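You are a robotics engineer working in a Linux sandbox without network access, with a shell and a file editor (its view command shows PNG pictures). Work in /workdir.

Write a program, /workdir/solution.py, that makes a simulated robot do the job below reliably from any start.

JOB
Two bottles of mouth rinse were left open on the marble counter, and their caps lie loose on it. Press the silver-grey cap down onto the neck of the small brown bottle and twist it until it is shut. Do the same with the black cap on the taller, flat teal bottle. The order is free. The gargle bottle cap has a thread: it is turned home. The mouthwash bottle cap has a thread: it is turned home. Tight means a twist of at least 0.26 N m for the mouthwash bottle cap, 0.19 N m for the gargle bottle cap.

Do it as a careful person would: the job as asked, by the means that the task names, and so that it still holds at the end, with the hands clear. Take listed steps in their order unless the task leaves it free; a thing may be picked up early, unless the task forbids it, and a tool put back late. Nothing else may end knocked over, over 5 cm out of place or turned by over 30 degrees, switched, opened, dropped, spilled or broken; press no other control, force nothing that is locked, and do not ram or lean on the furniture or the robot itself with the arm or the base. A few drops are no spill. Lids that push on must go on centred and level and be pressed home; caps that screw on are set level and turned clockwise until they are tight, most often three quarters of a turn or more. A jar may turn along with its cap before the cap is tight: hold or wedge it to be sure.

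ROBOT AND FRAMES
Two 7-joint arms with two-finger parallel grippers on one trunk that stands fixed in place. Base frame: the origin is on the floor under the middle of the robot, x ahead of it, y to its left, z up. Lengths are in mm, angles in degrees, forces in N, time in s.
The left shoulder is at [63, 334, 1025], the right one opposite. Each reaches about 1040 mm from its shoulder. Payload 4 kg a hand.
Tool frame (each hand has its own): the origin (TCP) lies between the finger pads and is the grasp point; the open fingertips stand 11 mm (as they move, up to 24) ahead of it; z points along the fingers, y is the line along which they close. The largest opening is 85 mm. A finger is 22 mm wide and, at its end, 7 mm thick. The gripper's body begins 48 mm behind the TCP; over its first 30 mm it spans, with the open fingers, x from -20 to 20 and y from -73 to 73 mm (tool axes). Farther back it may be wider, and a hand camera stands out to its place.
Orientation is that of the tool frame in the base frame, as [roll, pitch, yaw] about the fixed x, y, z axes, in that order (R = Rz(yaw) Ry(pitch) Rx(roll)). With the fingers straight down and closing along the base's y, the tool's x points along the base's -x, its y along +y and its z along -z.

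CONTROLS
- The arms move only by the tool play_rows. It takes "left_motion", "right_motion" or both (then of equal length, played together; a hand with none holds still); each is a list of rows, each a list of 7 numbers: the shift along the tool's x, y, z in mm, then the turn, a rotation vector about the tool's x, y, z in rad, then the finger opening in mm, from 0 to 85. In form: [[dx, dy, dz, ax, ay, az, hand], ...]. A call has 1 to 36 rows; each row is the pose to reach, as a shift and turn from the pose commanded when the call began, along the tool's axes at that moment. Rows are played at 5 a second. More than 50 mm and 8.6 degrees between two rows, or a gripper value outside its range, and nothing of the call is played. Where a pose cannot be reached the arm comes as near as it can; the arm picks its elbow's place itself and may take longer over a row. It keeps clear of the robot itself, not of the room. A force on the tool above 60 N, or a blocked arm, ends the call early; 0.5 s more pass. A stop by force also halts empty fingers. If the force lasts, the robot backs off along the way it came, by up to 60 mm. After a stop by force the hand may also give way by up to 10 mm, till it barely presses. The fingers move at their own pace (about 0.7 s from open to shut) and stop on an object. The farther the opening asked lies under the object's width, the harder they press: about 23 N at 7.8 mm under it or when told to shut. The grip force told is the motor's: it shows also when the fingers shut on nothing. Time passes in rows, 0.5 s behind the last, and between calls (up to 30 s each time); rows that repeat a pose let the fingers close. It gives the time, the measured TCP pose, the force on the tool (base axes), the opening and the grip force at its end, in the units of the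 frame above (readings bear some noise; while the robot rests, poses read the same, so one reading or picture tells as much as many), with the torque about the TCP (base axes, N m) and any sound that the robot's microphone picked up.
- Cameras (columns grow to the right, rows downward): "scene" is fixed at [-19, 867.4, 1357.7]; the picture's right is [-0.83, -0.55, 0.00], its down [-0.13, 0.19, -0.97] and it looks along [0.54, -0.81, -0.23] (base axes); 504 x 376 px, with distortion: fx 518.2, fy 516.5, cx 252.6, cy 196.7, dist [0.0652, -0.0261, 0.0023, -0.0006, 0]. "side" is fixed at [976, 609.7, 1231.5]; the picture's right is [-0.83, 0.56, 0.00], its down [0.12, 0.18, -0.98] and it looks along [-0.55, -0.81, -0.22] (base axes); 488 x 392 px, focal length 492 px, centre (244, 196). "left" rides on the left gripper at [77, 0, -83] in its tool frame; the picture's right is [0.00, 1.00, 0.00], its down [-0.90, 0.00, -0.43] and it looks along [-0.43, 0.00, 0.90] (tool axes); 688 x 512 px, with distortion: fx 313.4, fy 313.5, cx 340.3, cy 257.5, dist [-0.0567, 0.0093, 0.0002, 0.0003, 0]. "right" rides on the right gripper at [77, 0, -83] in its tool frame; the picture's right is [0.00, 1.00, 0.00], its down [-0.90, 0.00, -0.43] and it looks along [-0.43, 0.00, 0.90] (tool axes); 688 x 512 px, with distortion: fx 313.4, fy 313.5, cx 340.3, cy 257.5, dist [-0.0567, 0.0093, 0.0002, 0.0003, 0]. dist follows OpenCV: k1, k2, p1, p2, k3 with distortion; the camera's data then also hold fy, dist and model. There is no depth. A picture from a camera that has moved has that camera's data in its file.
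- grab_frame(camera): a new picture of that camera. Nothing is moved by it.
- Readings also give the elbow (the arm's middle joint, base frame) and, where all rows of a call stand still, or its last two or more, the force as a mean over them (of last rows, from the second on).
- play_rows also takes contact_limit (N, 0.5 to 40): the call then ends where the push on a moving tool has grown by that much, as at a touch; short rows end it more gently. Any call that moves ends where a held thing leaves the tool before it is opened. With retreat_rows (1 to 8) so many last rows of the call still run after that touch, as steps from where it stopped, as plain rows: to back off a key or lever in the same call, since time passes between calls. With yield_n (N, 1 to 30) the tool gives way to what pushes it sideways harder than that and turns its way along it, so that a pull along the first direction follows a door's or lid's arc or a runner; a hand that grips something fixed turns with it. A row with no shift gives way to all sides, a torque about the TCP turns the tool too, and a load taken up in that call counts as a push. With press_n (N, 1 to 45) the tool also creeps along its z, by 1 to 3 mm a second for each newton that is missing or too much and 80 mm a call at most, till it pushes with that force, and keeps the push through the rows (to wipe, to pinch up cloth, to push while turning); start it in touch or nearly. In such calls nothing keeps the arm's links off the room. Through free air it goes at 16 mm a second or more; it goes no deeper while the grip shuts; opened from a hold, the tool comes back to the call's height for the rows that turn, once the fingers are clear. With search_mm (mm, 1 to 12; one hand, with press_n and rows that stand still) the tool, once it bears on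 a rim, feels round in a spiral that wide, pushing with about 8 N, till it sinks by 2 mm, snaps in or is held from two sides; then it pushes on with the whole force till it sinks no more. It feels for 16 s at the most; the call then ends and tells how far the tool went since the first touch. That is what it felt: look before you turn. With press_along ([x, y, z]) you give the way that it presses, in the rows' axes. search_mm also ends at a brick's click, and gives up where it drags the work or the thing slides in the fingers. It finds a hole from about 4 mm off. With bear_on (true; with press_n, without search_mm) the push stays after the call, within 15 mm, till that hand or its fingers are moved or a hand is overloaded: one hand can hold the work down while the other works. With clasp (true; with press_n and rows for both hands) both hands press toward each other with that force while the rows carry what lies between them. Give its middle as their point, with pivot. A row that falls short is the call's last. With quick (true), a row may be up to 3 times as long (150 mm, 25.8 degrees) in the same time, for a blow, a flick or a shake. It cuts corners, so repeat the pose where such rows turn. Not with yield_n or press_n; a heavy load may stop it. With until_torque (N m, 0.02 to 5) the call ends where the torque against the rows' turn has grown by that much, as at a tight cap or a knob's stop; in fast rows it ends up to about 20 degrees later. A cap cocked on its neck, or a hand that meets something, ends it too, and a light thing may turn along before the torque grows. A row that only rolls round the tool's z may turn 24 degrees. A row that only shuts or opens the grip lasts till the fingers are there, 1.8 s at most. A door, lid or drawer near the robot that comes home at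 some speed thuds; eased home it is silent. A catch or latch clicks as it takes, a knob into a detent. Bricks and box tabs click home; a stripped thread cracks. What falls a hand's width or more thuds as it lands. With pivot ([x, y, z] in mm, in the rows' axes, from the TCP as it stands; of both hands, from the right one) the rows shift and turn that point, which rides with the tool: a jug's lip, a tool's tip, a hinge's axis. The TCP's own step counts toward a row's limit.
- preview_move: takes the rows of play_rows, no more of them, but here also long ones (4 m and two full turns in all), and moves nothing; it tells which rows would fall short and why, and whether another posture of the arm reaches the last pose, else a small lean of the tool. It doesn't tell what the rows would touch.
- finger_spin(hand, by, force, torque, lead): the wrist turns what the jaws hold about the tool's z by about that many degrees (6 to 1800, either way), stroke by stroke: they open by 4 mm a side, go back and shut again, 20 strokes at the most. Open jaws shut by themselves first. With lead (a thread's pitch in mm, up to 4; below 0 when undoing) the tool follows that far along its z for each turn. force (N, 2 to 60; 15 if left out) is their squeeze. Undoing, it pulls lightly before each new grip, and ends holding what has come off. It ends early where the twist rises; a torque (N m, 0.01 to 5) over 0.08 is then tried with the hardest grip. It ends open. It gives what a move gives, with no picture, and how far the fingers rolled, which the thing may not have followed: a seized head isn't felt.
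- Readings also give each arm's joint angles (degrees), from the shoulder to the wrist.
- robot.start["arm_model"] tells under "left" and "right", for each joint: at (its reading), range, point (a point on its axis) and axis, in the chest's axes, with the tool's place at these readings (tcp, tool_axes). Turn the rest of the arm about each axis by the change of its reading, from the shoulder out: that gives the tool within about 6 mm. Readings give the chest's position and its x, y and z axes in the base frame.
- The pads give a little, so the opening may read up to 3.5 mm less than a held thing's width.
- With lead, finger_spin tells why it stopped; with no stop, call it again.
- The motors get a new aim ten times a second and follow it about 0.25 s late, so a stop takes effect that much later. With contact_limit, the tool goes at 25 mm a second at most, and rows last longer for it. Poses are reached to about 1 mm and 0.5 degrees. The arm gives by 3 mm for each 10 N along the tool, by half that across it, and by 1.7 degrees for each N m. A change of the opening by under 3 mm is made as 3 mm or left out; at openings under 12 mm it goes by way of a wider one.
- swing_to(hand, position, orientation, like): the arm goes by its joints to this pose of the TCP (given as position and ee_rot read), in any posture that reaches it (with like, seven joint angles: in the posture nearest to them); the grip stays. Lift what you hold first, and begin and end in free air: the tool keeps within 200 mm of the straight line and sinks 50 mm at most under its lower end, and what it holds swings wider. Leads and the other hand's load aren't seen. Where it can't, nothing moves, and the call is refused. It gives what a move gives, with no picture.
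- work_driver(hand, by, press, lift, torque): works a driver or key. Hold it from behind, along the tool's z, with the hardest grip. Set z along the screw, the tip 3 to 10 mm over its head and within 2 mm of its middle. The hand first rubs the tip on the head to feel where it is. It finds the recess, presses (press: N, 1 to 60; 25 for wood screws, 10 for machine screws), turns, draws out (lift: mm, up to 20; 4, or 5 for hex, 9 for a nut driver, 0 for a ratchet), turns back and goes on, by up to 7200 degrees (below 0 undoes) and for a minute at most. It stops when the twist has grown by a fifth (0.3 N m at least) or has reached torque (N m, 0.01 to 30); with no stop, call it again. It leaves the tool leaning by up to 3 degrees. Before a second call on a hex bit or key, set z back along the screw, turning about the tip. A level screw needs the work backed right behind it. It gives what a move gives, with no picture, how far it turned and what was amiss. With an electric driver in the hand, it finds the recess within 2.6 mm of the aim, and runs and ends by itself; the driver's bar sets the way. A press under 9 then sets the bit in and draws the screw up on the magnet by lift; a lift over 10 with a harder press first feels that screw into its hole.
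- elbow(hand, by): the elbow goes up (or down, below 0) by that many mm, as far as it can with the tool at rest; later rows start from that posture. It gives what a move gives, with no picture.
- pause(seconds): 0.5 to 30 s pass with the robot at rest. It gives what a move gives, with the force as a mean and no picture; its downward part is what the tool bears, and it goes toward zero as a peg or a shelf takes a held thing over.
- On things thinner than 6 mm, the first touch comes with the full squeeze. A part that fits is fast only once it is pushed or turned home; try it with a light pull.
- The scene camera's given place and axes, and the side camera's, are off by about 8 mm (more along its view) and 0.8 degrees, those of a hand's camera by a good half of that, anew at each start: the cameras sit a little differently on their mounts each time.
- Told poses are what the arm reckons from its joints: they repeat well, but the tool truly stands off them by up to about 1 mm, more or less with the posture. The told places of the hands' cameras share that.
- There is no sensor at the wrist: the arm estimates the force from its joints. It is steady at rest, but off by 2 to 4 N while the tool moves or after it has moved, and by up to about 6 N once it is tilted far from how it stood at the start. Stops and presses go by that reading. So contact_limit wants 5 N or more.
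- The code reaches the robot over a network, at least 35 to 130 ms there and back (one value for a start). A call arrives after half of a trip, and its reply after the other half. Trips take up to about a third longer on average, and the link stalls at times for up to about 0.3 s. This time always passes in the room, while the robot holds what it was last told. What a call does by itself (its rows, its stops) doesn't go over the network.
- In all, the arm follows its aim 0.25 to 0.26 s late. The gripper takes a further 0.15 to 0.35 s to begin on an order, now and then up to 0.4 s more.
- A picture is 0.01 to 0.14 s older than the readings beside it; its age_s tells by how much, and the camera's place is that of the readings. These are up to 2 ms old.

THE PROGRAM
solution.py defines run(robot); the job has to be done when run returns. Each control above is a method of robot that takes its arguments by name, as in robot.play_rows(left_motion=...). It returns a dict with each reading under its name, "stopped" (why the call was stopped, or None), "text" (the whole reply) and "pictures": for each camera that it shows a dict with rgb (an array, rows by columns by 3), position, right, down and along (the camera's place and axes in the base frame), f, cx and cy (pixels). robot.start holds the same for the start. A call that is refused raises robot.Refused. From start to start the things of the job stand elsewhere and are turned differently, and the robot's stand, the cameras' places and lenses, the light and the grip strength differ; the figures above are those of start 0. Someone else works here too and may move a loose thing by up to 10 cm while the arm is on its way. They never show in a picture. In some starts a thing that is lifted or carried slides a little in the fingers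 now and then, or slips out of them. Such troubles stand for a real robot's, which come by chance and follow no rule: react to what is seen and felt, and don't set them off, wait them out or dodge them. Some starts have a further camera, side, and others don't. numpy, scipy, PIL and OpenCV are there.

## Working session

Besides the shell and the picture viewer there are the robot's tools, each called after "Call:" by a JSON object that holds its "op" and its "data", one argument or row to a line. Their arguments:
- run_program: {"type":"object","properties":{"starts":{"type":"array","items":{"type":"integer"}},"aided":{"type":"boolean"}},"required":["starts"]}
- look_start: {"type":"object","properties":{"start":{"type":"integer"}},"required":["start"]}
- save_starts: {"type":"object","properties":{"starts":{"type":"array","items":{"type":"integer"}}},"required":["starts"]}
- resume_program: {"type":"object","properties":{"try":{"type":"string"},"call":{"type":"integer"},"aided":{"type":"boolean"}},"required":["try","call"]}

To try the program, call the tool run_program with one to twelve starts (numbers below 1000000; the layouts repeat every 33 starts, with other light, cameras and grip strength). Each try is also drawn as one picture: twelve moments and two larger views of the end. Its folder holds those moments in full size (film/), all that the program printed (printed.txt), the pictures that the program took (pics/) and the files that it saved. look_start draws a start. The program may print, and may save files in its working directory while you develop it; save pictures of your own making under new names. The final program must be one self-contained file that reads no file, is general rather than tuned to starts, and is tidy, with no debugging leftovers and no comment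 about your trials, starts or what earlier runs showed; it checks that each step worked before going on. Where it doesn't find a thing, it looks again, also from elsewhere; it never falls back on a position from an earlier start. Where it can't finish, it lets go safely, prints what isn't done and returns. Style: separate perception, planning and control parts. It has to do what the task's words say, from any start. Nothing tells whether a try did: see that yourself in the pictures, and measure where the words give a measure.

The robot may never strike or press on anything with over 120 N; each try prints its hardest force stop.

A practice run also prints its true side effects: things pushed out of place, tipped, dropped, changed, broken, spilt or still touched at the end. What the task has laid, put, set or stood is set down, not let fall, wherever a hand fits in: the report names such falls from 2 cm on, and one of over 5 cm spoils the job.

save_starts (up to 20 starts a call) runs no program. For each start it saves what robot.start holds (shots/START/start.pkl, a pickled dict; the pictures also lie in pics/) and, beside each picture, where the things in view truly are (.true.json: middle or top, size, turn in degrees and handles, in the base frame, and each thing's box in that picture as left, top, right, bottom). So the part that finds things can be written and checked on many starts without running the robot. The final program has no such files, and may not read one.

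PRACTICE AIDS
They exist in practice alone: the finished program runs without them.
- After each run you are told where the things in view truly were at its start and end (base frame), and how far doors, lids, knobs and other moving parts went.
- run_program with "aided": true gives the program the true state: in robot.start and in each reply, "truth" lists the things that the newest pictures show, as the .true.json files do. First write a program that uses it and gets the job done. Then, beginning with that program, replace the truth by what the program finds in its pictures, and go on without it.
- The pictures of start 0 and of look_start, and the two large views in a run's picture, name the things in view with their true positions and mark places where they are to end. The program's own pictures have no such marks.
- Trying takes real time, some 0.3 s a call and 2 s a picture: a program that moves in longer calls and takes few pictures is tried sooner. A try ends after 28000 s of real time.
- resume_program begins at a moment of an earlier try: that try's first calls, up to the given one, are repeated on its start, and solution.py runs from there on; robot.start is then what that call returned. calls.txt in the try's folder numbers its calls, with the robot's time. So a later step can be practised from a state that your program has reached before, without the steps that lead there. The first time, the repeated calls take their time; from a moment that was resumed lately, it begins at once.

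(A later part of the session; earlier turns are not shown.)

```bash
cd /workdir && cat src/00*.py src/10_models.py src/40_control.py
```

```text
"""Screws the loose caps onto the gargle bottle and the mouthwash bottle.

One hand takes a bottle by its body, stands it near the front of the counter, where a hand
that points down can reach it, and holds it there. The other hand fetches the cap, centres it
over the neck as the holding hand's camera sees it, presses it on and turns it tight. The
bottle then goes back to its place.

Parts: models, perception, planning, control, and the job itself. Units: mm, degrees, N, N m.
"""
import itertools
from dataclasses import dataclass, field, replace
from functools import lru_cache

import cv2
import numpy as np
from scipy import ndimage, optimize
from scipy.spatial.transform import Rotation

# ======================================================================================
# Models: the robot, the things of the job, and what is known of the counter
# ======================================================================================

LEFT, RIGHT = "left", "right"
HANDS = (LEFT, RIGHT)
OTHER = {LEFT: RIGHT, RIGHT: LEFT}
SIDE = {LEFT: 1.0, RIGHT: -1.0}
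SHOULDER = {hand: np.array([63.0, 334.0 * SIDE[hand], 1025.0]) for hand in HANDS}
UPPER_ARM, FOREARM, WRIST_TO_TCP = 421.0, 314.0, 310.0
WIDE_OPEN = 85.0
UP = np.array([0.0, 0.0, 1.0])


class Trouble(Exception):
    """A step did not work out; the text says what was seen or felt."""


def wrap(angle, period=360.0):
    return (angle + period / 2) % period - period / 2


def unit(vectors):
    return vectors / np.maximum(np.linalg.norm(vectors, axis=-1, keepdims=True), 1e-9)


def level(heading):
    """The horizontal unit vector with this heading."""
    angle = np.radians(heading)
    return np.stack([np.cos(angle), np.sin(angle), np.zeros_like(angle)], axis=-1)


def bearing(vectors):
    return np.degrees(np.arctan2(vectors[..., 1], vectors[..., 0]))


def make_pose(point, heading, pitch):
    """A tool pose: the TCP, then where the fingers point. The camera is on the upper side."""
    return np.array([*point, heading, pitch], dtype=float)


def shifted(pose, shift):
    return pose + np.array([*shift, 0.0, 0.0])


def tool_axes(poses):
    """The tool's x, y and z axes as the columns of a matrix, for one pose or many."""
    ahead, pitch = level(poses[..., 3]), np.radians(poses[..., 4:5])
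    z = ahead * np.cos(pitch) - UP * np.sin(pitch)
    x = ahead * np.sin(pitch) + UP * np.cos(pitch)
    return np.stack([x, np.cross(z, x), z], axis=-1)


@lru_cache(maxsize=None)
def hand_boxes(opening):
    """Boxes around the parts of a hand in its tool frame, as (box, low or high corner, xyz)."""
    half = opening / 2
    tip = 11 + 12.5 * np.sqrt(1 - (opening / WIDE_OPEN) ** 2)
    finger = [((-11, half, -27), (11, half + 8, tip)),
              ((-14, half, -38), (14, half + 18, -20)),
              ((-20, half - 6, -50), (20, 73, -34))]
    mirrored = [((a[0], -b[1], a[2]), (b[0], -a[1], b[2])) for a, b in finger]
    body = [((-20, -73, -95), (20, 73, -48)),
            ((-36, -38, -150), (36, 38, -95)),
            ((-57, -18, -122), (-20, 18, -85)),
            ((36, -25, -125), (97, 25, -84)),
            ((0, -45, -165), (80, 45, -141)),
            ((-44, -44, -355), (44, 44, -150))]
    return np.array(finger + mirrored + body, dtype=float)


@lru_cache(maxsize=None)
def hand_points(opening):
    """Points on the faces of the hand's boxes."""
    points = []
    for low, high in hand_boxes(opening):
        spacing = max(14.0, min(high - low) / 3)
        ticks = [np.linspace(a, b, int(np.ceil((b - a) / spacing)) + 1) for a, b in zip(low, high)]
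        grid = np.stack(np.meshgrid(*ticks), axis=-1).reshape(-1, 3)
        points.append(grid[((grid == low) | (grid == high)).any(axis=1)])
    return np.vstack(points)


@dataclass(frozen=True)
class Shape:
    """An upright thing, by its sections: (height, half length, half width) from the foot up."""
    name: str
    sections: tuple

    @property
    def height(self):
        return self.sections[-1][0]

    @property
    def width(self):
        return 2 * self.sections[0][2]

    @property
    def is_flat(self):
        return self.sections[0][1] > self.sections[0][2]

    def halves(self, heights):
        levels, lengths, widths = np.transpose(self.sections)
        return np.interp(heights, levels, lengths), np.interp(heights, levels, widths)


GARGLE = Shape("gargle bottle", (
    (0, 27, 27), (82, 27, 27), (108, 16.5, 16.5), (108.1, 13, 13), (124, 13, 13)))
MOUTHWASH = Shape("mouthwash bottle", (
    (0, 40, 21), (157, 40, 21), (190, 16.5, 16.5), (190.1, 13, 13), (206.5, 13, 13)))
GREY_CAP = Shape("gargle bottle cap", ((0, 17, 17), (20, 17, 17)))
BLACK_CAP = Shape("mouthwash bottle cap", ((0, 17, 17), (20, 17, 17)))
CAPS = (GREY_CAP, BLACK_CAP)
CAP_RADIUS, CAP_HEIGHT = 17.0, 20.0


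@dataclass(frozen=True)
class Job:
    """`holds` are the ways to hold the bottle for capping, as (pitch, height of the grip, how far
    the axis lies ahead of the TCP): all but level, or the camera is in the capping hand's way."""
    bottle: Shape
    cap: Shape
    holds: tuple
    tight: float

    def seated_cap(self, bottle):
        """The cap as it sits on this bottle, with its rim at the neck's foot."""
        return Thing(self.cap, bottle.foot + self.bottle.sections[-3][0] * UP)


JOBS = (Job(GARGLE, GREY_CAP, holds=((10.0, 56.0, 8.0), (4.0, 69.0, 7.0)), tight=0.19),
        Job(MOUTHWASH, BLACK_CAP, holds=((10.0, 133.0, 9.0), (3.0, 146.0, 9.0)), tight=0.26))


@dataclass(frozen=True, eq=False)
class Thing:
    """A shape that stands somewhere: the middle of its foot, and the heading of its length."""
    shape: Shape
    foot: np.ndarray
    yaw: float = 0.0
    capped: bool = False

    def envelope(self, heights):
        """Half length and half width, with room for a cap on the neck."""
        return np.maximum(self.shape.halves(heights), CAP_RADIUS)

    @property
    def top(self):
        return self.shape.height + (0.0 if self.shape in CAPS else 4.0)

    def distance(self, points):
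        local = points - self.foot
        along, across = local @ level(self.yaw), local @ level(self.yaw + 90.0)
        length, width = self.envelope(local[..., 2])
        beside = np.hypot(np.maximum(np.abs(along) - (length - width), 0), across) - width
        above = local[..., 2] - self.top
        return np.where(above > 0, np.hypot(np.maximum(beside, 0), above), beside)

    def points(self):
        """Points on the envelope."""
        heights = np.linspace(0, self.top, int(self.top / 20) + 1)[:, None, None]
        length, width = self.envelope(heights)
        turns = np.arange(15.0, 360.0, 30.0)
        ends = np.sign(np.cos(np.radians(turns)))[:, None] * level(self.yaw)
        around = level(turns + self.yaw) * width + ends * (length - width)
        return (self.foot + around + heights * UP).reshape(-1, 3)


class Clutter:
    """Whatever else stands on the counter, as heights over a grid."""
    CELL = 6.0
    LAYERS = 56

    def __init__(self, corner, heights):
        self.corner, self.heights = np.asarray(corner, dtype=float), heights
        free = (np.arange(self.LAYERS) + 0.5) * self.CELL > heights[..., None]
        free[-1] = False
        self.field = (ndimage.distance_transform_edt(free) - 0.5) * self.CELL

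    def distance(self, points):
        cells = np.floor((points - self.corner) / self.CELL).astype(int)
        inside = np.clip(cells, 0, np.array(self.field.shape) - 1)
        beyond = np.linalg.norm(cells - inside, axis=-1) * self.CELL
        return np.hypot(np.maximum(self.field[tuple(np.moveaxis(inside, -1, 0))], 0), beyond)


@dataclass(frozen=True, eq=False)
class World:
    """The counter's top and front edge, the clutter, and the things of the job by their shape."""
    top: float
    edge: float
    clutter: Clutter
    things: dict = field(default_factory=dict)

    def with_thing(self, thing):
        return replace(self, things={**self.things, thing.shape: thing})

    def without(self, shape):
        return replace(self, things={s: t for s, t in self.things.items() if s != shape})

    def levelled(self, top):
        """The same world, with a better measure of the counter's height."""
        return replace(self, top=top, things={shape: replace(thing, foot=np.append(thing.foot[:2], top))
                                              for shape, thing in self.things.items()})


# ======================================================================================
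# Control: the arms, the fingers and the cameras
# ======================================================================================

TRAVEL, CAREFUL, GENTLE = 170.0, 90.0, 55.0      # mean speeds in mm/s
ROWS_PER_SECOND, MAX_ROWS = 5, 36
TOUCH, PULL, BUMP = 10.0, 12.0, 14.0             # contact limits in N


class Arm:
    """One arm with its hand. `readings` is shared by both arms and kept up to date by each."""

    def __init__(self, robot, hand, readings):
        self.robot, self.hand, self.readings = robot, hand, readings
        self.opening = WIDE_OPEN
        self.heading = 0.0

    def read(self, name):
        return np.array(self.readings[f"{self.hand}_{name}"], dtype=float)

    @property
    def position(self):
        return self.read("position")

    @property
    def axes(self):
        return Rotation.from_euler("xyz", self.read("ee_rot"), degrees=True).as_matrix()

    @property
    def pose(self):
        _, y, z = self.axes.T
        heading = self.heading + wrap(bearing(np.cross(UP, y)) - self.heading)
        return make_pose(self.position, heading, np.degrees(np.arctan2(-z[2], z @ level(heading))))

    @property
    def width(self):
        return float(self.read("gripper_width"))

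    @property
    def twist(self):
        """The torque on the tool about the upright."""
        return float(self.read("moment")[2])

    def call(self, control, **arguments):
        try:
            reply = getattr(self.robot, control)(**arguments)
        except self.robot.Refused as refusal:
            raise Trouble(f"the {self.hand} arm refused a move: {refusal}") from refusal
        self.readings.update(reply)
        return reply

    def play(self, steps, **options):
        """Plays rows, given as shift and turn in the tool's axes; the fingers keep their order."""
        rows = [[*map(float, step), float(self.opening)] for step in steps]
        return self.call("play_rows", **{f"{self.hand}_motion": rows}, **options)

    def swing(self, pose):
        """Goes by the joints, through free air, into the posture that has the elbow up."""
        angles = Rotation.from_matrix(tool_axes(pose)).as_euler("xyz", degrees=True)
        wrist_bend = 50.0 if pose[4] > 45.0 else -45.0
        self.call("swing_to", hand=self.hand, position=pose[:3].tolist(), orientation=angles.tolist(),
                  like=[0.0, 10.0, 0.0, 100.0, 0.0, wrist_bend, 0.0])
        self.heading = pose[3]
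        self.expect(pose)

    def steer(self, pose, speed=GENTLE, **options):
        """Moves straight to a pose, easing in and out. Returns why it stopped early, or None."""
        start, position, axes = self.pose, self.position, self.axes
        change = pose - start
        seconds = max(np.linalg.norm(change[:3]) / speed, np.linalg.norm(change[3:]) / min(0.3 * speed, 25.0))
        count = int(np.ceil(seconds * ROWS_PER_SECOND)) + 1
        if count > MAX_ROWS:
            return self.steer(start + change / 2, speed, **options) or self.steer(pose, speed, **options)
        shares = np.arange(1, count + 1) / count
        poses = start + (shares ** 2 * (3 - 2 * shares))[:, None] * change
        turns = Rotation.from_matrix(axes.T @ tool_axes(poses)).as_rotvec()
        reply = self.play(np.hstack([(poses[:, :3] - position) @ axes, turns]), **options)
        self.heading = (start[3] + pose[3]) / 2
        return reply["stopped"]

    def move(self, pose, speed=GENTLE, **options):
        stopped = self.steer(pose, speed, **options)
        if stopped:
            raise Trouble(f"the {self.hand} hand was stopped: {stopped}")
        self.expect(pose)

    def follow(self, path, speed, **options):
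        for pose in path:
            if path_length([self.pose, pose]) > 1.5:
                self.move(pose, speed, **options)

    def roll(self, angle, step, pivot=np.zeros(3), **options):
        """Turns about the tool's z through a point of the tool frame, clockwise for a hand that
        points down. Returns why it stopped early, or None."""
        count = round(abs(angle) / step)
        turns = Rotation.from_euler("z", np.linspace(0, angle, count + 1)[1:, None], degrees=True)
        return self.play(np.hstack([pivot - turns.apply(pivot), turns.as_rotvec()]), **options)["stopped"]

    def press(self, force, seconds):
        self.play([np.zeros(6)] * round(seconds * ROWS_PER_SECOND), press_n=force)

    def is_held_down(self):
        """Pulls lightly on what the fingers hold, and tells whether that keeps the hand from rising."""
        height = self.position[2]
        self.play([(0, 0, -lift, 0, 0, 0) for lift in range(1, 15)], contact_limit=PULL)
        return self.position[2] - height < 7.5

    def expect(self, pose):
        miss = pose - self.pose
        if np.linalg.norm(miss[:3]) > 9.0 or np.linalg.norm(miss[3:]) > 4.0:
            raise Trouble(f"the {self.hand} hand fell short of its aim by {np.linalg.norm(miss[:3]):.0f} mm")

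    def set_fingers(self, opening):
        self.opening = opening
        self.play([np.zeros(6)])

    def holds(self, shape):
        return self.opening < shape.width and shape.width - 5.0 < self.width < shape.width + 4.0

    def grip(self, shape):
        self.set_fingers(0.0)
        if not self.holds(shape):
            self.play([np.zeros(6)] * 5)
        if not self.holds(shape):
            raise Trouble(f"the fingers shut to {self.width:.0f} mm, which isn't the {shape.name}")

    def picture(self):
        """A picture from the hand at rest, with the tool's position and axes and the opening."""
        self.call("pause", seconds=0.5)
        reply = self.robot.grab_frame(camera=self.hand)
        return reply["pictures"][self.hand], self.position, self.axes, self.width
cat: 'src/00*.py': No such file or directory
```

```bash
cd /workdir && cat src/50_job.py
```

```text
# ======================================================================================
# The job
# ======================================================================================

SEAT_FORCE = 8.0
THREAD_LEAD = 3.0
SPIN_RESERVE, TEST_RESERVE = 0.2, 0.12      # over the twist asked: the arms' torques are estimates
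LOOK_EVERY = 55.0          # on the way down to a thing, which someone may move meanwhile
PATIENCE = 6               # setbacks after which a cap is given up
ROUNDS = 24


class Handler:
    """Looks at things, takes, carries and leaves them, and keeps the picture of the world."""

    def __init__(self, robot):
        readings = dict(robot.start)
        self.arms = {hand: Arm(robot, hand, readings) for hand in HANDS}
        self.eyes = Eyes()
        self.world = None
        self.homes = {}        # bottle: where it stood when it was first taken
        self.grasps = {}       # hand: its grasp, from the first move till it has withdrawn
        self.trails = {}       # hand: the way back to where its load can be set down

    def look(self, hand):
        return self.eyes.prepare(View(hand, *self.arms[hand].picture()))

    def survey(self, elsewhere):
        views = []
        for hand, arm in self.arms.items():
            for pose in survey_poses(hand, elsewhere):
                arm.move(pose, TRAVEL)
                views.append(View(hand, *arm.picture()))
            arm.swing(rest_pose(hand))
        self.world = self.eyes.survey(views, self.world)

    def aim(self, grasp, close=False, slack=10.0):
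        """Looks at the thing again and returns the grasp, set right by what is seen."""
        shape = grasp.thing.shape
        seen = self.eyes.track(self.look(grasp.hand), grasp.thing, close)
        if seen is None or np.linalg.norm(seen.foot - grasp.thing.foot) > slack:
            raise Trouble(f"the {shape.name} isn't where it was")
        if close and shape not in CAPS:
            self.world = self.world.levelled(seen.foot[2])
        self.world = self.world.with_thing(seen)
        self.grasps[grasp.hand] = grasp.aimed_at(seen)
        return self.grasps[grasp.hand]

    def take(self, grasp):
        arm = self.arms[grasp.hand]
        start, above, stand_off, _ = grasp.path
        arm.swing(start)
        arm.set_fingers(grasp.opening)
        self.grasps[grasp.hand] = grasp
        arm.follow([above], TRAVEL)
        for pose in np.linspace(above, stand_off, int(path_length([above, stand_off]) / LOOK_EVERY) + 2)[1:]:
            if grasp.thing.shape not in CAPS:
                self.look(grasp.hand)
            arm.follow([pose], CAREFUL)
        for share in (0.5, 1.0):
            grasp = self.aim(grasp)
            arm.move(stand_off + share * (grasp.grip - stand_off), contact_limit=BUMP)
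        return self.close_on(self.aim(grasp, close=True))

    def close_on(self, grasp):
        arm, shape = self.arms[grasp.hand], grasp.thing.shape
        arm.follow([grasp.grip], GENTLE)
        arm.grip(shape)
        self.trails[grasp.hand] = []
        if shape not in CAPS:
            self.homes.setdefault(shape, grasp.thing)
        return grasp

    def as_it_stands(self, grasp):
        """The grasp of a thing that has just been set down, from where the hand is."""
        pose = self.arms[grasp.hand].pose
        return replace(grasp, thing=self.world.things[grasp.thing.shape], path=[pose], twist=0.0)

    def carry(self, grasp, poses):
        arm = self.arms[grasp.hand]
        for pose in poses:
            arm.move(pose, GENTLE)
            if not arm.holds(grasp.thing.shape):
                raise Trouble(f"the {grasp.thing.shape.name} left the fingers")
            self.trails[grasp.hand].append(pose)

    def set_down(self, grasp):
        """Lowers the held thing till it stands, and eases the fingers off it."""
        arm = self.arms[grasp.hand]
        pose = shifted(arm.pose, (grasp.grip[2] - arm.pose[2]) * UP)
        arm.steer(shifted(pose, -0.5 * UP), 12.0, contact_limit=TOUCH)
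        arm.set_fingers(grasp.thing.shape.width + 9.0)
        del self.trails[grasp.hand]
        self.world = self.world.with_thing(grasp.thing_at(pose))
        arm.move(pose)

    def bring(self, grasp, move):
        self.carry(grasp, move.poses_from(grasp.grip))
        self.set_down(grasp)

    def withdraw(self, hand):
        """Puts back what the hand still carries, and takes it to its rest."""
        arm, grasp = self.arms[hand], self.grasps.get(hand)
        if grasp:
            shape = grasp.thing.shape
            if hand in self.trails and arm.holds(shape):
                arm.follow(self.trails[hand][::-1], GENTLE)
                self.set_down(grasp)
            self.trails.pop(hand, None)
            arm.set_fingers(grasp.opening)
            other, thing = self.arms[OTHER[hand]], self.world.things.get(shape)
            space = Space(self.world, hand, grasp.opening, shape, partner=(other.pose, round(other.width)))
            path = way_out(space, arm.pose, thing is not None and thing.distance(arm.position) < 25.0)
            arm.follow(path[1:2], GENTLE)
            arm.follow(path[2:], TRAVEL)
            del self.grasps[hand]
        arm.swing(rest_pose(hand))
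        arm.set_fingers(WIDE_OPEN)

    def shift(self, move):
        self.bring(self.take(move.grasp), move)
        self.withdraw(move.grasp.hand)

    def hold_at_station(self, move):
        """Brings a bottle to its station and grips it anew, since it may have slid on the way."""
        grasp = self.take(move.grasp)
        way_back = replace(move, path=move.poses_from(grasp.grip)[::-1])
        station = move.grasp.thing_at(move.end).foot
        for _ in range(3):
            self.bring(grasp, move)
            grasp = self.close_on(self.aim(self.as_it_stands(grasp), close=True, slack=TRACKING_REACH + 5.0))
            self.aim(grasp, close=True)
            grasp = self.grasps[grasp.hand] = self.as_it_stands(grasp)
            if np.linalg.norm((station - grasp.thing.foot)[:2]) < 5.0:
                break
            move = Move(grasp, [grasp.grip, grasp.pose_at(station, grasp.grip[3])], CARRY_LIFT)
        return grasp, way_back


class Capping:
    """Puts a job's cap on its bottle, which one hand holds at a station with the grasp `hold`."""

    def __init__(self, handler, job, hold):
        self.handler, self.job, self.bottle, self.heading = handler, job, hold.thing, hold.grip[3]
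        self.holder, self.capper = handler.arms[hold.hand], handler.arms[OTHER[hold.hand]]
        self.rim = np.array([0.0, 0.0, CAP_BELOW_TCP])      # its middle, in the capper's tool frame

    def fetch(self):
        handler, job = self.handler, self.job
        fetches = (plan_fetch(handler.world, job, self.holder.hand, self.holder.pose, margin) for margin in MARGINS)
        for grasp, path in filter(None, fetches):
            grasp = handler.take(grasp)
            handler.world = handler.world.without(job.cap)
            return handler.carry(grasp, [shifted(grasp.grip, CARRY_LIFT * UP), *path[1:]])
        raise Trouble(f"there is no room to fetch the {job.cap.name}")

    def take_from_neck(self):
        """Grips a cap that is on the neck already, and tells whether its thread has caught."""
        self.handler.take(plan_regrip(self.handler.world, self.job, self.holder.hand, self.holder.pose))
        self.handler.world = self.handler.world.without(self.job.cap)
        return self.has_caught(self.handler.trails.pop(self.capper.hand), hover_pose(self.bottle, self.heading))

    def centre(self, aside):
        """Brings the cap's rim just over the neck, as the holder's camera sees both."""
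        target = self.bottle.foot + (self.bottle.shape.height + HOVER_GAP) * UP + aside * level(self.heading)
        for _ in range(5):
            views = [self.handler.look(arm.hand) for arm in (self.holder, self.capper)]
            rim, offset = self.handler.eyes.held_cap(*views, self.job.cap, self.rim[2])
            self.rim = offset @ self.capper.axes
            if np.linalg.norm((target - rim) * (1, 1, 0.4)) < 1.3:
                return
            self.capper.move(shifted(self.capper.pose, target - rim), contact_limit=BUMP)
        raise Trouble(f"the {self.job.cap.name} doesn't come to rest over the neck")

    def has_caught(self, trail, hover):
        """Tries the cap with a light pull. One that comes off is lifted and counts as carried again."""
        if self.capper.is_held_down():
            self.capper.press(4.0, seconds=1.2)
            return True
        self.capper.move(hover, contact_limit=PULL)
        self.handler.trails[self.capper.hand] = trail
        return False

    def start_thread(self):
        """Presses the cap on and turns it till the thread holds it, without letting go."""
        for aside in (0.0, 2.0, -2.0):
            self.centre(aside)
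            hover = self.capper.pose
            self.capper.roll(-FIRST_TURN / 2, 8.0, self.rim)
            trail = self.handler.trails.pop(self.capper.hand)
            self.capper.press(SEAT_FORCE, seconds=2.8)
            self.capper.roll(FIRST_TURN, 8.0, self.rim, press_n=SEAT_FORCE)
            if self.has_caught(trail, hover):
                return
        raise Trouble(f"the thread of the {self.job.cap.name} doesn't catch")

    def borne_twist(self):
        """Turns the cap on, slowly, and returns the twist that comes through to the holder."""
        self.capper.grip(self.job.cap)
        before = self.holder.twist
        self.capper.roll(16.0, 1.0, until_torque=self.job.tight + TEST_RESERVE)
        twist = before - self.holder.twist
        self.capper.set_fingers(CAP_OPENING)
        return twist

    def tighten(self):
        capper, job = self.capper, self.job
        centred = make_pose(capper.position + capper.axes @ self.rim + CAP_BELOW_TCP * UP, self.heading, 90.0)
        capper.set_fingers(CAP_OPENING)
        capper.move(centred)
        for _ in range(3):
            capper.call("finger_spin", hand=capper.hand, by=540, force=20,
                        torque=job.tight + SPIN_RESERVE, lead=THREAD_LEAD)
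            twist = self.borne_twist()
            if twist > job.tight + 0.05:
                capper.move(shifted(capper.pose, 22.0 * UP))
                return twist
        raise Trouble(f"the {job.cap.name} doesn't get tight")

    def run(self):
        if not self.bottle.capped:
            self.fetch()
        if not (self.bottle.capped and self.take_from_neck()):
            self.start_thread()
        twist = self.tighten()
        self.handler.withdraw(self.capper.hand)
        gap = self.handler.eyes.cap_gap(self.handler.look(self.holder.hand), self.job, self.bottle)
        print(f"the {self.job.cap.name} bears {twist:.2f} N m and is {gap:.1f} mm over its seat")


class Worker:
    """Goes round by round: looks over the counter, and does the next thing that is left to do."""

    def __init__(self, robot):
        self.handler = Handler(robot)
        self.shut = set()
        self.setbacks = dict.fromkeys(JOBS, 0)

    def is_shut(self, job):
        bottle = self.handler.world.things.get(job.bottle) if self.handler.world else None
        return job in self.shut and bottle is not None and bottle.capped

    def is_home(self, job):
        home = self.handler.homes.get(job.bottle)
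        bottle = home and self.handler.world.things.get(job.bottle)
        return not home or (bottle is not None and np.linalg.norm(bottle.foot - home.foot) < 35.0
                            and abs(wrap(bottle.yaw - home.yaw)) < 26.0)

    def wants_cap(self, job):
        return not self.is_shut(job) and self.setbacks[job] < PATIENCE

    def wants_return(self, job):
        return not self.is_home(job) and self.setbacks[job] < PATIENCE + 2

    def advance(self, job):
        handler = self.handler
        if not self.wants_cap(job):
            return handler.shift(plan_return(handler.world, handler.homes[job.bottle]))
        move, for_capping = plan_job(handler.world, job)
        if not for_capping:
            return handler.shift(move)
        hold, way_back = handler.hold_at_station(move)
        Capping(handler, job, hold).run()
        self.shut.add(job)
        handler.bring(hold, way_back)
        handler.withdraw(hold.hand)

    def let_go(self):
        """Withdraws both hands, the later one first; tells whether they have come clear."""
        for hand in [*list(self.handler.grasps)[::-1], *HANDS] * 2:
            try:
                self.handler.withdraw(hand)
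            except Trouble as trouble:
                print(trouble)
        return not self.handler.grasps

    def work(self):
        for hand, arm in self.handler.arms.items():
            arm.swing(rest_pose(hand))
        for _ in range(ROUNDS):
            job = None
            try:
                self.handler.survey(elsewhere=sum(self.setbacks.values()) % 2 == 1)
                left = [job for job in JOBS if self.wants_cap(job) or self.wants_return(job)]
                if not left:
                    break
                job = min(left, key=lambda job: self.setbacks[job] // 2)
                self.advance(job)
            except Trouble as trouble:
                print(f"{trouble}; letting go and looking again")
                for each in [job] if job else JOBS:
                    self.setbacks[each] += 1
                if not self.let_go():
                    break

    def report(self):
        for job in JOBS:
            if not self.is_shut(job):
                print(f"not done: the {job.cap.name} isn't tight on its bottle")
            if not self.is_home(job):
                print(f"not done: the {job.bottle.name} isn't back at its place")


def run(robot):
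    worker = Worker(robot)
    worker.work()
    worker.report()
```

```bash
cd /workdir && cat src/30_planning.py
```

```text
# ======================================================================================
# Planning: which hand takes what from where, and along which paths
# ======================================================================================

MARGINS = (14.0, 5.0)      # room kept around the hand: the first that can be had
ROOMY = 35.0               # more room than this is no better
CARRY_LIFT = 14.0
CAP_OPENING = 62.0
CAP_GRIP_HEIGHT, CAP_GRIP_LEAD = 12.0, 14.0
CAP_BELOW_TCP = CAP_GRIP_HEIGHT + CAP_GRIP_LEAD
HOVER_GAP = 7.0
FIRST_TURN = 104.0         # that catches the thread, half of it to either side of the holder's heading
# Ways to take a thing, as (pitch, height of the grip, how far its axis lies ahead of the TCP).
CAP_WAYS = [(pitch, CAP_GRIP_HEIGHT, CAP_GRIP_LEAD) for pitch in (90.0, 72.0, 55.0)]
BOTTLE_WAYS = {GARGLE: [(20.0, 60.0, 6.0), (40.0, 66.0, 10.0), (55.0, 68.0, 16.0)],
               MOUTHWASH: [(15.0, 140.0, 10.0), (32.0, 140.0, 16.0), (45.0, 142.0, 20.0)]}
TWISTS = (0.0, -8.0, 8.0, -15.0, 15.0, -21.0, 21.0)    # the jaws square a flat bottle up


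def rest_pose(hand):
    return make_pose((500.0, 320.0 * SIDE[hand], 1180.0), 0.0, 50.0)


def start_pose(hand, pitch):
    """Where a reach begins: a level hand needs its wrist bent the other way than at rest."""
    if pitch > 45.0:
        return rest_pose(hand)
    return make_pose((620.0, 270.0 * SIDE[hand], 1170.0), -15.0 * SIDE[hand], 10.0)


def survey_poses(hand, elsewhere):
    """Three poses from which a hand overlooks the counter, out of two such sets."""
    usual = [(540, 150, 1135, -10, 40), (640, 110, 1150, 0, 65), (660, 290, 1150, -60, 50)]
    others = [(520, 60, 1150, 12, 48), (590, 200, 1170, -25, 62), (690, 230, 1145, -35, 55)]
    return np.array(others if elsewhere else usual) * (1, SIDE[hand], 1, SIDE[hand], 1)


def arm_span(hand, poses):
    """From the shoulder to the wrist."""
    return poses[..., :3] - WRIST_TO_TCP * tool_axes(poses)[..., 2] - SHOULDER[hand]


def in_reach(hand, poses):
    """Whether the arm has these poses within its length and its wrist's range, elbow up."""
    span = arm_span(hand, poses)
    length, outward = np.linalg.norm(span, axis=-1, keepdims=True), unit(span)
    cosine = np.clip((length ** 2 + FOREARM ** 2 - UPPER_ARM ** 2) / (2 * length * FOREARM), -1, 1)
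    forearm = outward * cosine - unit(UP - outward * outward[..., 2:]) * np.sqrt(1 - cosine ** 2)
    bend = np.degrees(np.arccos(np.clip((forearm * tool_axes(poses)[..., 2]).sum(-1), -1, 1)))
    twist = np.abs(poses[..., 3] - bearing(span))
    return (length[..., 0] > 270) & (length[..., 0] < 724) & (bend < 113) & (twist < 150)


def sample(path, step=15.0):
    """Poses along a path, so that no part of the hand moves much more than a step between two."""
    poses = [path[0][None]]
    for a, b in zip(path, path[1:]):
        travel = np.linalg.norm((b - a)[:3]) + 3.0 * np.linalg.norm((b - a)[3:])
        poses.append(np.linspace(a, b, int(travel / step) + 2)[1:])
    return np.vstack(poses)


def path_length(path):
    return sum(np.linalg.norm((b - a) * (1, 1, 1, 2, 2)) for a, b in zip(path, path[1:]))


class Space:
    """The room that one hand has. It may come close to the thing `near`; `load` is what it
    carries, as points in the tool frame; `partner` is the other hand's pose and opening."""

    def __init__(self, world, hand, opening, near=None, load=None, partner=None):
        self.world, self.hand, self.near, self.partner = world, hand, near, partner
        self.own = len(hand_points(opening))
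        self.points = hand_points(opening) if load is None else np.vstack([hand_points(opening), load])

    def room(self, poses):
        """The least gap around the hand for each pose; below zero where the pose won't do."""
        gaps = np.full(len(poses), -1.0)
        reached = np.flatnonzero(in_reach(self.hand, poses))
        for part in np.array_split(reached, len(reached) // 100 + 1) if len(reached) else ():
            gaps[part] = self.gaps(poses[part])
        return gaps

    def along(self, path):
        poses = sample(path)
        if not in_reach(self.hand, poses).all():
            return -1.0
        coarse = self.gaps(poses[::4]).min()
        return coarse if coarse < min(MARGINS) else self.gaps(poses).min()

    def placed(self, poses):
        return self.points @ np.swapaxes(tool_axes(poses), 1, 2) + poses[:, None, :3]

    def gaps(self, poses):
        points = self.placed(poses)
        own = points[:, :self.own]
        gaps = np.minimum(self.world.clutter.distance(points).min(axis=1), ROOMY)
        fouled = ((own[..., 0] > self.world.edge - 10) & (own[..., 2] < self.world.top + 2.5)).any(axis=1)
        for shape, thing in self.world.things.items():
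            if shape == self.near:
                fouled |= thing.distance(own).min(axis=1) < 2.5
            else:
                gaps = np.minimum(gaps, thing.distance(points).min(axis=1))
        if self.partner is not None:
            pose, opening = self.partner
            local = (points - pose[:3]) @ tool_axes(pose)
            lows, highs = np.swapaxes(hand_boxes(opening), 0, 1)
            close = ((local > lows.min(0) - ROOMY) & (local < highs.max(0) + ROOMY)).all(axis=-1)
            outside = np.maximum(np.maximum(lows - local[close][:, None], local[close][:, None] - highs), 0)
            np.minimum.at(gaps, np.nonzero(close)[0], np.linalg.norm(outside, axis=-1).min(axis=1) - 4.0)
        return np.where(fouled, -1.0, gaps)


@dataclass(frozen=True, eq=False)
class Grasp:
    """A way to take a thing: the path runs from the start pose over `above` and the stand-off
    to the grip. `twist` is the turn that the closing jaws give to a flat bottle."""
    hand: str
    thing: Thing
    opening: float
    path: list
    twist: float = 0.0
    cost: float = 0.0

    @property
    def grip(self):
        return self.path[-1]

    @property
    def load(self):
        held = replace(self.thing, yaw=self.thing.yaw + self.twist)
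        return (held.points() - self.grip[:3]) @ tool_axes(self.grip)

    def pose_at(self, foot, heading):
        """The hand's pose with the held thing standing on `foot`."""
        offset = Rotation.from_euler("z", heading - self.grip[3], degrees=True).apply(
            self.grip[:3] - self.thing.foot)
        return make_pose((*(foot + offset)[:2], self.grip[2]), heading, self.grip[4])

    def thing_at(self, pose):
        """The held thing, with the hand at this pose."""
        turn = pose[3] - self.grip[3]
        offset = Rotation.from_euler("z", turn, degrees=True).apply(self.thing.foot - self.grip[:3])
        return replace(self.thing, foot=pose[:3] + offset, yaw=self.thing.yaw + self.twist + turn)

    def aimed_at(self, seen):
        """The same grasp, of the thing as it is seen now."""
        grip = self.pose_at(seen.foot, self.grip[3] + seen.yaw - self.thing.yaw)
        return replace(self, thing=seen, path=[*self.path[:-1], shifted(grip, (seen.foot - self.thing.foot) * UP)])

    def carrying(self, world, partner=None):
        shape = self.thing.shape
        return Space(world.without(shape), self.hand, shape.width, load=self.load, partner=partner)


def grip_pose(thing, heading, pitch, height, lead):
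    """The pose that has the thing's axis, at this height, `lead` ahead of the TCP."""
    pose = make_pose(thing.foot + height * UP, heading, pitch)
    return shifted(pose, -lead * tool_axes(pose)[:, 2])


def way_down(space, pose, margin):
    """A free path from the start pose to this one, from above, or None."""
    start = start_pose(space.hand, pose[4])
    homeward = level(bearing(SHOULDER[space.hand] - pose[:3]))
    for pull, height in itertools.product((0, 60, 120, 180), (290, 220, 150)):
        above = shifted(pose, pull * homeward + max(space.world.top + height - pose[2], 0) * UP)
        if space.along([above, pose]) >= margin and space.along([start, above]) >= margin:
            return [start, above, pose]
    return None


def way_in(space, grip, margin):
    """A free path from the start pose over a stand-off to a grip pose, with its room, or None."""
    back = -tool_axes(grip)[:, 2]
    offs = [(45, 0)] if space.near in CAPS else [(85, 10), (55, 60), (10, 115)]
    for behind, over in offs:
        stand_off = shifted(grip, behind * back + over * UP)
        room = space.along([stand_off, grip])
        path = room >= margin and way_down(space, stand_off, min(room, margin + 8))
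        if path:
            return [*path, grip], room
    return None


def way_out(space, pose, between_fingers):
    """A path back to the start pose, as free as can be had."""
    for margin in (*MARGINS, 0.0):
        if between_fingers:
            path = (way_in(space, pose, margin) or [None])[0]
        else:
            path = way_down(space, pose, margin)
        if path:
            return path[::-1]
    back = shifted(pose, -(30.0 if between_fingers else 0.0) * tool_axes(pose)[:, 2])
    homeward = level(bearing(SHOULDER[space.hand] - pose[:3]))
    above = shifted(back, 90 * homeward * (pose[4] > 60) + max(space.world.top + 270 - back[2], 0) * UP)
    return [pose, back, above, start_pose(space.hand, pose[4])]


def grasps(world, hand, shape, ways, margin, partner=None, facing=None):
    """Grasps of a thing, best first. `ways` lists (pitch, grip height, lead); `facing` is the
    heading liked best, by default the one straight out from the shoulder."""
    thing = world.things[shape]
    outward = bearing(thing.foot - SHOULDER[hand])
    if shape.is_flat:
        headings = [(wrap(thing.yaw + end + twist), twist) for end in (0, 180) for twist in TWISTS]
    else:
        headings = [(outward + turn, 0.0) for turn in range(-120, 121, 10)]
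    opening = CAP_OPENING if shape in CAPS else WIDE_OPEN
    space = Space(world, hand, opening, near=shape, partner=partner)
    options = [(grip_pose(thing, heading, *way), twist, 6.0 * rank)
               for rank, way in enumerate(ways) for heading, twist in headings]
    rooms = space.room(np.array([pose for pose, _, _ in options]))
    liked = outward if facing is None else facing
    costs = [0.15 * abs(pose[3] - liked) + 0.6 * abs(twist) + extra - room
             for (pose, twist, extra), room in zip(options, rooms)]
    for index in np.argsort(costs)[:12]:
        found = way_in(space, options[index][0], margin) if rooms[index] >= margin else None
        if found:
            path, room = found
            yield Grasp(hand, thing, opening, path, options[index][1],
                        costs[index] + rooms[index] - room)


@dataclass(frozen=True, eq=False)
class Move:
    """Take a thing with `grasp`, lift it, carry it through the poses of `path` and set it down."""
    grasp: Grasp
    path: list
    lift: float

    @property
    def end(self):
        return shifted(self.path[-1], -self.lift * UP)

    def poses_from(self, grip):
        """The path for a grip that isn't quite the planned one."""
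        first = shifted(grip, self.lift * UP)
        return [first, *(shifted(pose, (first - pose)[2] * UP) for pose in self.path[1:])]


def plan_carry(world, grasp, end, margin, detours=True):
    """A move low over the counter, to a pose that has the held thing standing, or None."""
    space = grasp.carrying(world)
    for lift in (CARRY_LIFT, CAP_HEIGHT + margin + 2):
        a, b = shifted(grasp.grip, lift * UP), shifted(end, lift * UP)
        if space.along([a, b]) >= margin:
            return Move(grasp, [a, b], lift)
        if not detours:
            return None
        vias = np.array([make_pose(a[:3] + reach * level(turn), heading, a[4])
                         for reach in (40, 80, 130, 190) for turn in np.arange(0.0, 360.0, 22.5)
                         for heading in {a[3], (a[3] + b[3]) / 2, b[3]}])
        vias = vias[[grasp.thing_at(via).foot[0] > world.edge + 30 for via in vias]]
        vias = vias[space.room(vias) >= margin]
        for via in sorted(vias, key=lambda via: path_length([a, via, b]))[:40]:
            if space.along([a, via]) >= margin and space.along([via, b]) >= margin:
                return Move(grasp, [a, via, b], lift)
    return None


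def hover_pose(bottle, heading):
    """Where the capping hand has the cap just over the neck."""
    return make_pose(bottle.foot + (bottle.shape.height + HOVER_GAP + CAP_BELOW_TCP) * UP, heading, 90.0)


def can_pick(hand, cap):
    pick = grip_pose(cap, 0.0, 90.0, CAP_GRIP_HEIGHT, CAP_GRIP_LEAD)
    return in_reach(hand, shifted(pick, 45 * UP))


def plan_fetch(world, job, holder, hold, margin):
    """The capping hand's grasp of the cap and its path to the held bottle's neck, or None.
    It arrives with its fingers to the left and right of the cap as the holder's camera sees it."""
    capper, partner = OTHER[holder], (hold, job.bottle.width)
    hover = hover_pose(world.things[job.bottle], hold[3])
    closing_in = Space(world.without(job.cap), capper, job.cap.width, job.bottle, partner=partner)
    for grasp in itertools.islice(grasps(world, capper, job.cap, CAP_WAYS[:1], margin, partner, hold[3]), 2):
        space = grasp.carrying(world, partner)
        lifted = shifted(grasp.grip, 12 * UP)
        vias = np.array([make_pose(hover[:3] + reach * level(turn), heading, 90.0)
                         for reach in (70, 100, 130) for turn in np.arange(0.0, 360.0, 20.0)
                         for heading in (hover[3], lifted[3])])
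        vias = vias[vias[:, 0] > world.edge + 15]
        vias = vias[space.room(vias) >= margin]
        for via in sorted(vias, key=lambda via: path_length([lifted, via, hover]))[:16]:
            if space.along([lifted, via]) >= margin and closing_in.along([via, hover]) >= margin:
                return grasp, [lifted, via, hover]
    return None


def plan_regrip(world, job, holder, hold):
    """The capping hand's grasp of a cap that already sits on the held bottle's neck."""
    bottle = world.things[job.bottle]
    space = Space(world, OTHER[holder], CAP_OPENING, job.bottle, partner=(hold, job.bottle.width))
    grip = grip_pose(job.seated_cap(bottle), hold[3], *CAP_WAYS[0])
    for margin in MARGINS:
        path = way_down(space, shifted(hover_pose(bottle, hold[3]), 8 * UP), margin)
        if path:
            return Grasp(OTHER[holder], job.seated_cap(bottle), CAP_OPENING, [*path, grip])
    raise Trouble(f"there is no room to reach the {job.cap.name} on its bottle")


def stations(world, job, grasp, margin):
    """Poses in which this grasp holds the bottle where the other hand can cap it, with costs."""
    capper = OTHER[grasp.hand]
    rest = world.without(job.bottle).without(job.cap)
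    turning = Space(rest, capper, CAP_OPENING)
    found = []
    for inset, y in itertools.product((36, 46, 58, 75, 100), np.arange(-260.0, 261.0, 20.0)):
        bottle = Thing(job.bottle, np.array([world.edge + inset, y, world.top]))
        hover = hover_pose(bottle, 0.0)
        if not in_reach(capper, hover):
            continue
        sweep = np.array([shifted(hover_pose(bottle, turn), -25 * UP) for turn in range(-150, 151, 30)])
        room = turning.gaps(sweep).min()
        if room < margin:
            continue
        strain = max(np.linalg.norm(arm_span(capper, hover)) - 695, 0)
        for heading in -SIDE[grasp.hand] * np.arange(-10.0, 91.0, 10.0):
            pose = grasp.pose_at(bottle.foot, heading)
            turns = np.array([hover_pose(bottle, heading + way * FIRST_TURN / 2) for way in (-1, 1)])
            if in_reach(capper, turns).all() and grasp.thing_at(pose).points()[:, 0].min() > world.edge + 5:
                found.append((pose, 0.1 * path_length([grasp.grip, pose]) + 0.6 * max(70 - inset, 0)
                              + 0.5 * strain - 0.5 * room))
    if not found:
        return []
    rooms = grasp.carrying(world).room(np.array([pose for pose, _ in found]))
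    ranked = [(pose, cost - room) for (pose, cost), room in zip(found, rooms) if room >= margin]
    return [pose for pose, _ in sorted(ranked, key=lambda station: station[1])]


def spread(poses, count, apart):
    """The first poses of a list that aren't much like an earlier one."""
    chosen = []
    for pose in poses:
        if len(chosen) < count and all(path_length([pose, other]) >= apart for other in chosen):
            chosen.append(pose)
    return chosen


def plan_holds(world, job, holder, margin):
    """Moves by which this hand brings the bottle to a station, best first. If the world has the
    cap in it, the other hand must be able to fetch that, too."""
    cap = world.things.get(job.cap)
    if cap and not can_pick(OTHER[holder], cap):
        return
    for grasp in itertools.islice(grasps(world, holder, job.bottle, job.holds, margin), 2):
        options = [hold for hold in stations(world, job, grasp, margin)
                   if not cap or grasp.thing_at(hold).distance(cap.foot) > 55]
        blocked = []
        for hold in spread(options, 16, apart=25.0):
            if not cap or plan_fetch(world.with_thing(grasp.thing_at(hold)), job, holder, hold, margin):
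                move = plan_carry(world, grasp, hold, margin, detours=False)
                if move:
                    yield move
                else:
                    blocked.append(hold)
        yield from filter(None, (plan_carry(world, grasp, hold, margin) for hold in blocked[:4]))


def plan_shift(world, shape, places, margin, headings, accept=None):
    """How one hand takes a thing to one of these places (the earlier the better) and leaves it
    there. `headings` gives a grasp's possible headings at the end; `accept` judges the result."""
    for way in (CAP_WAYS if shape in CAPS else BOTTLE_WAYS[shape]) if places else ():
        options = [grasp for hand in HANDS
                   for grasp in itertools.islice(grasps(world, hand, shape, [way], margin), 3)]
        for grasp in sorted(options, key=lambda grasp: grasp.cost):
            ends = np.array([grasp.pose_at(place, heading) for place in places for heading in headings(grasp)])
            ends = ends[Space(world.without(shape), grasp.hand, grasp.opening, load=grasp.load).room(ends) >= margin]
            for end in spread(ends, 4, apart=45.0 if accept else 8.0):
                after = world.with_thing(grasp.thing_at(end))
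                can_leave = way_in(Space(after, grasp.hand, grasp.opening, near=shape), end, margin)
                move = can_leave and plan_carry(world, grasp, end, margin)
                if move and (accept is None or accept(after)):
                    return move
    return None


def free_places(world, shape, insets, apart):
    """Places near the counter's edge and away from the other things, the nearest first."""
    places = [np.array([world.edge + inset, y, world.top])
              for inset in insets for y in np.arange(-330.0, 331.0, 30.0)]
    places = [place for place in places if world.clutter.distance(place + 15 * UP) > 50 and all(
        other.distance(place) > apart for other in world.without(shape).things.values())]
    return sorted(places, key=lambda place: np.linalg.norm(place - world.things[shape].foot))


def plan_cap_shift(world, job, holder, margin):
    """How the cap gets to where it is out of the bottle's way, and can be fetched during the hold."""
    caps = [Thing(job.cap, place) for place in free_places(world, job.cap, (42, 62, 90, 120), 65)
            if can_pick(OTHER[holder], Thing(job.cap, place + (8, 0, 0)))]
    for hold in itertools.islice(plan_holds(world.without(job.cap), job, holder, margin), 16):
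        swept = hold.grasp.carrying(world).placed(sample([*hold.grasp.path[2:], *hold.path], 30.0))
        held = hold.grasp.thing_at(hold.end)
        places = (cap.foot for cap in caps
                  if held.distance(cap.foot) > 70 and cap.distance(swept).min() > margin + 6
                  and plan_fetch(world.with_thing(held).with_thing(cap), job, holder, hold.end, margin + 3))
        move = plan_shift(world, job.cap, list(itertools.islice(places, 3)), margin,
                          lambda grasp: (grasp.grip[3], -30.0 * SIDE[grasp.hand]))
        if move:
            return move
    return None


def plan_start(world, job, holder, margin):
    """With the bottle where it is: the move to a station or, failing that, the cap's move that
    clears the way to one. None if there is neither."""
    for hand in (holder, OTHER[holder]):
        for move in plan_holds(world, job, hand, margin):
            return move
    return plan_cap_shift(world, job, holder, margin) if job.cap in world.things else None


def plan_job(world, job):
    """The next move for a bottle that isn't shut yet, and whether it is the one for capping.
    Otherwise it puts the cap or the bottle where capping becomes possible."""
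    bottle, cap = world.things.get(job.bottle), world.things.get(job.cap)
    if not bottle or not (cap or bottle.capped):
        raise Trouble(f"the {(job.cap if bottle else job.bottle).name} doesn't show")
    holder = max(HANDS, key=lambda hand: np.linalg.norm((cap or bottle).foot - SHOULDER[hand]))
    for margin in MARGINS:
        move = plan_start(world, job, holder, margin)
        if move:
            return move, move.grasp.thing is bottle
        move = plan_shift(world, job.bottle, free_places(world, job.bottle, (90, 125, 160), 80), margin,
                          lambda grasp: (-10.0 * SIDE[holder], -30.0 * SIDE[grasp.hand]),
                          lambda after: plan_start(after, job, holder, margin))
        if move:
            return move, False
    raise Trouble(f"there is no room to take the {job.bottle.name} and its cap")


def plan_return(world, home):
    """The move that takes a bottle back to where it stood, or right next to that."""
    for margin, (reach, slack) in itertools.product(MARGINS, ((0, 0), (12, 10), (28, 18))):
        places = [home.foot] + [home.foot + reach * level(turn) for turn in np.arange(0.0, 360.0, 45.0) if reach]

        def headings(grasp):
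            heading = grasp.grip[3] + wrap(home.yaw - grasp.thing.yaw - grasp.twist)
            return sorted({heading, heading - slack, heading + slack}, key=lambda h: abs(h - heading))

        move = plan_shift(world, home.shape, places, margin, headings)
        if move:
            return move
    raise Trouble(f"there is no room to put the {home.shape.name} back")
```

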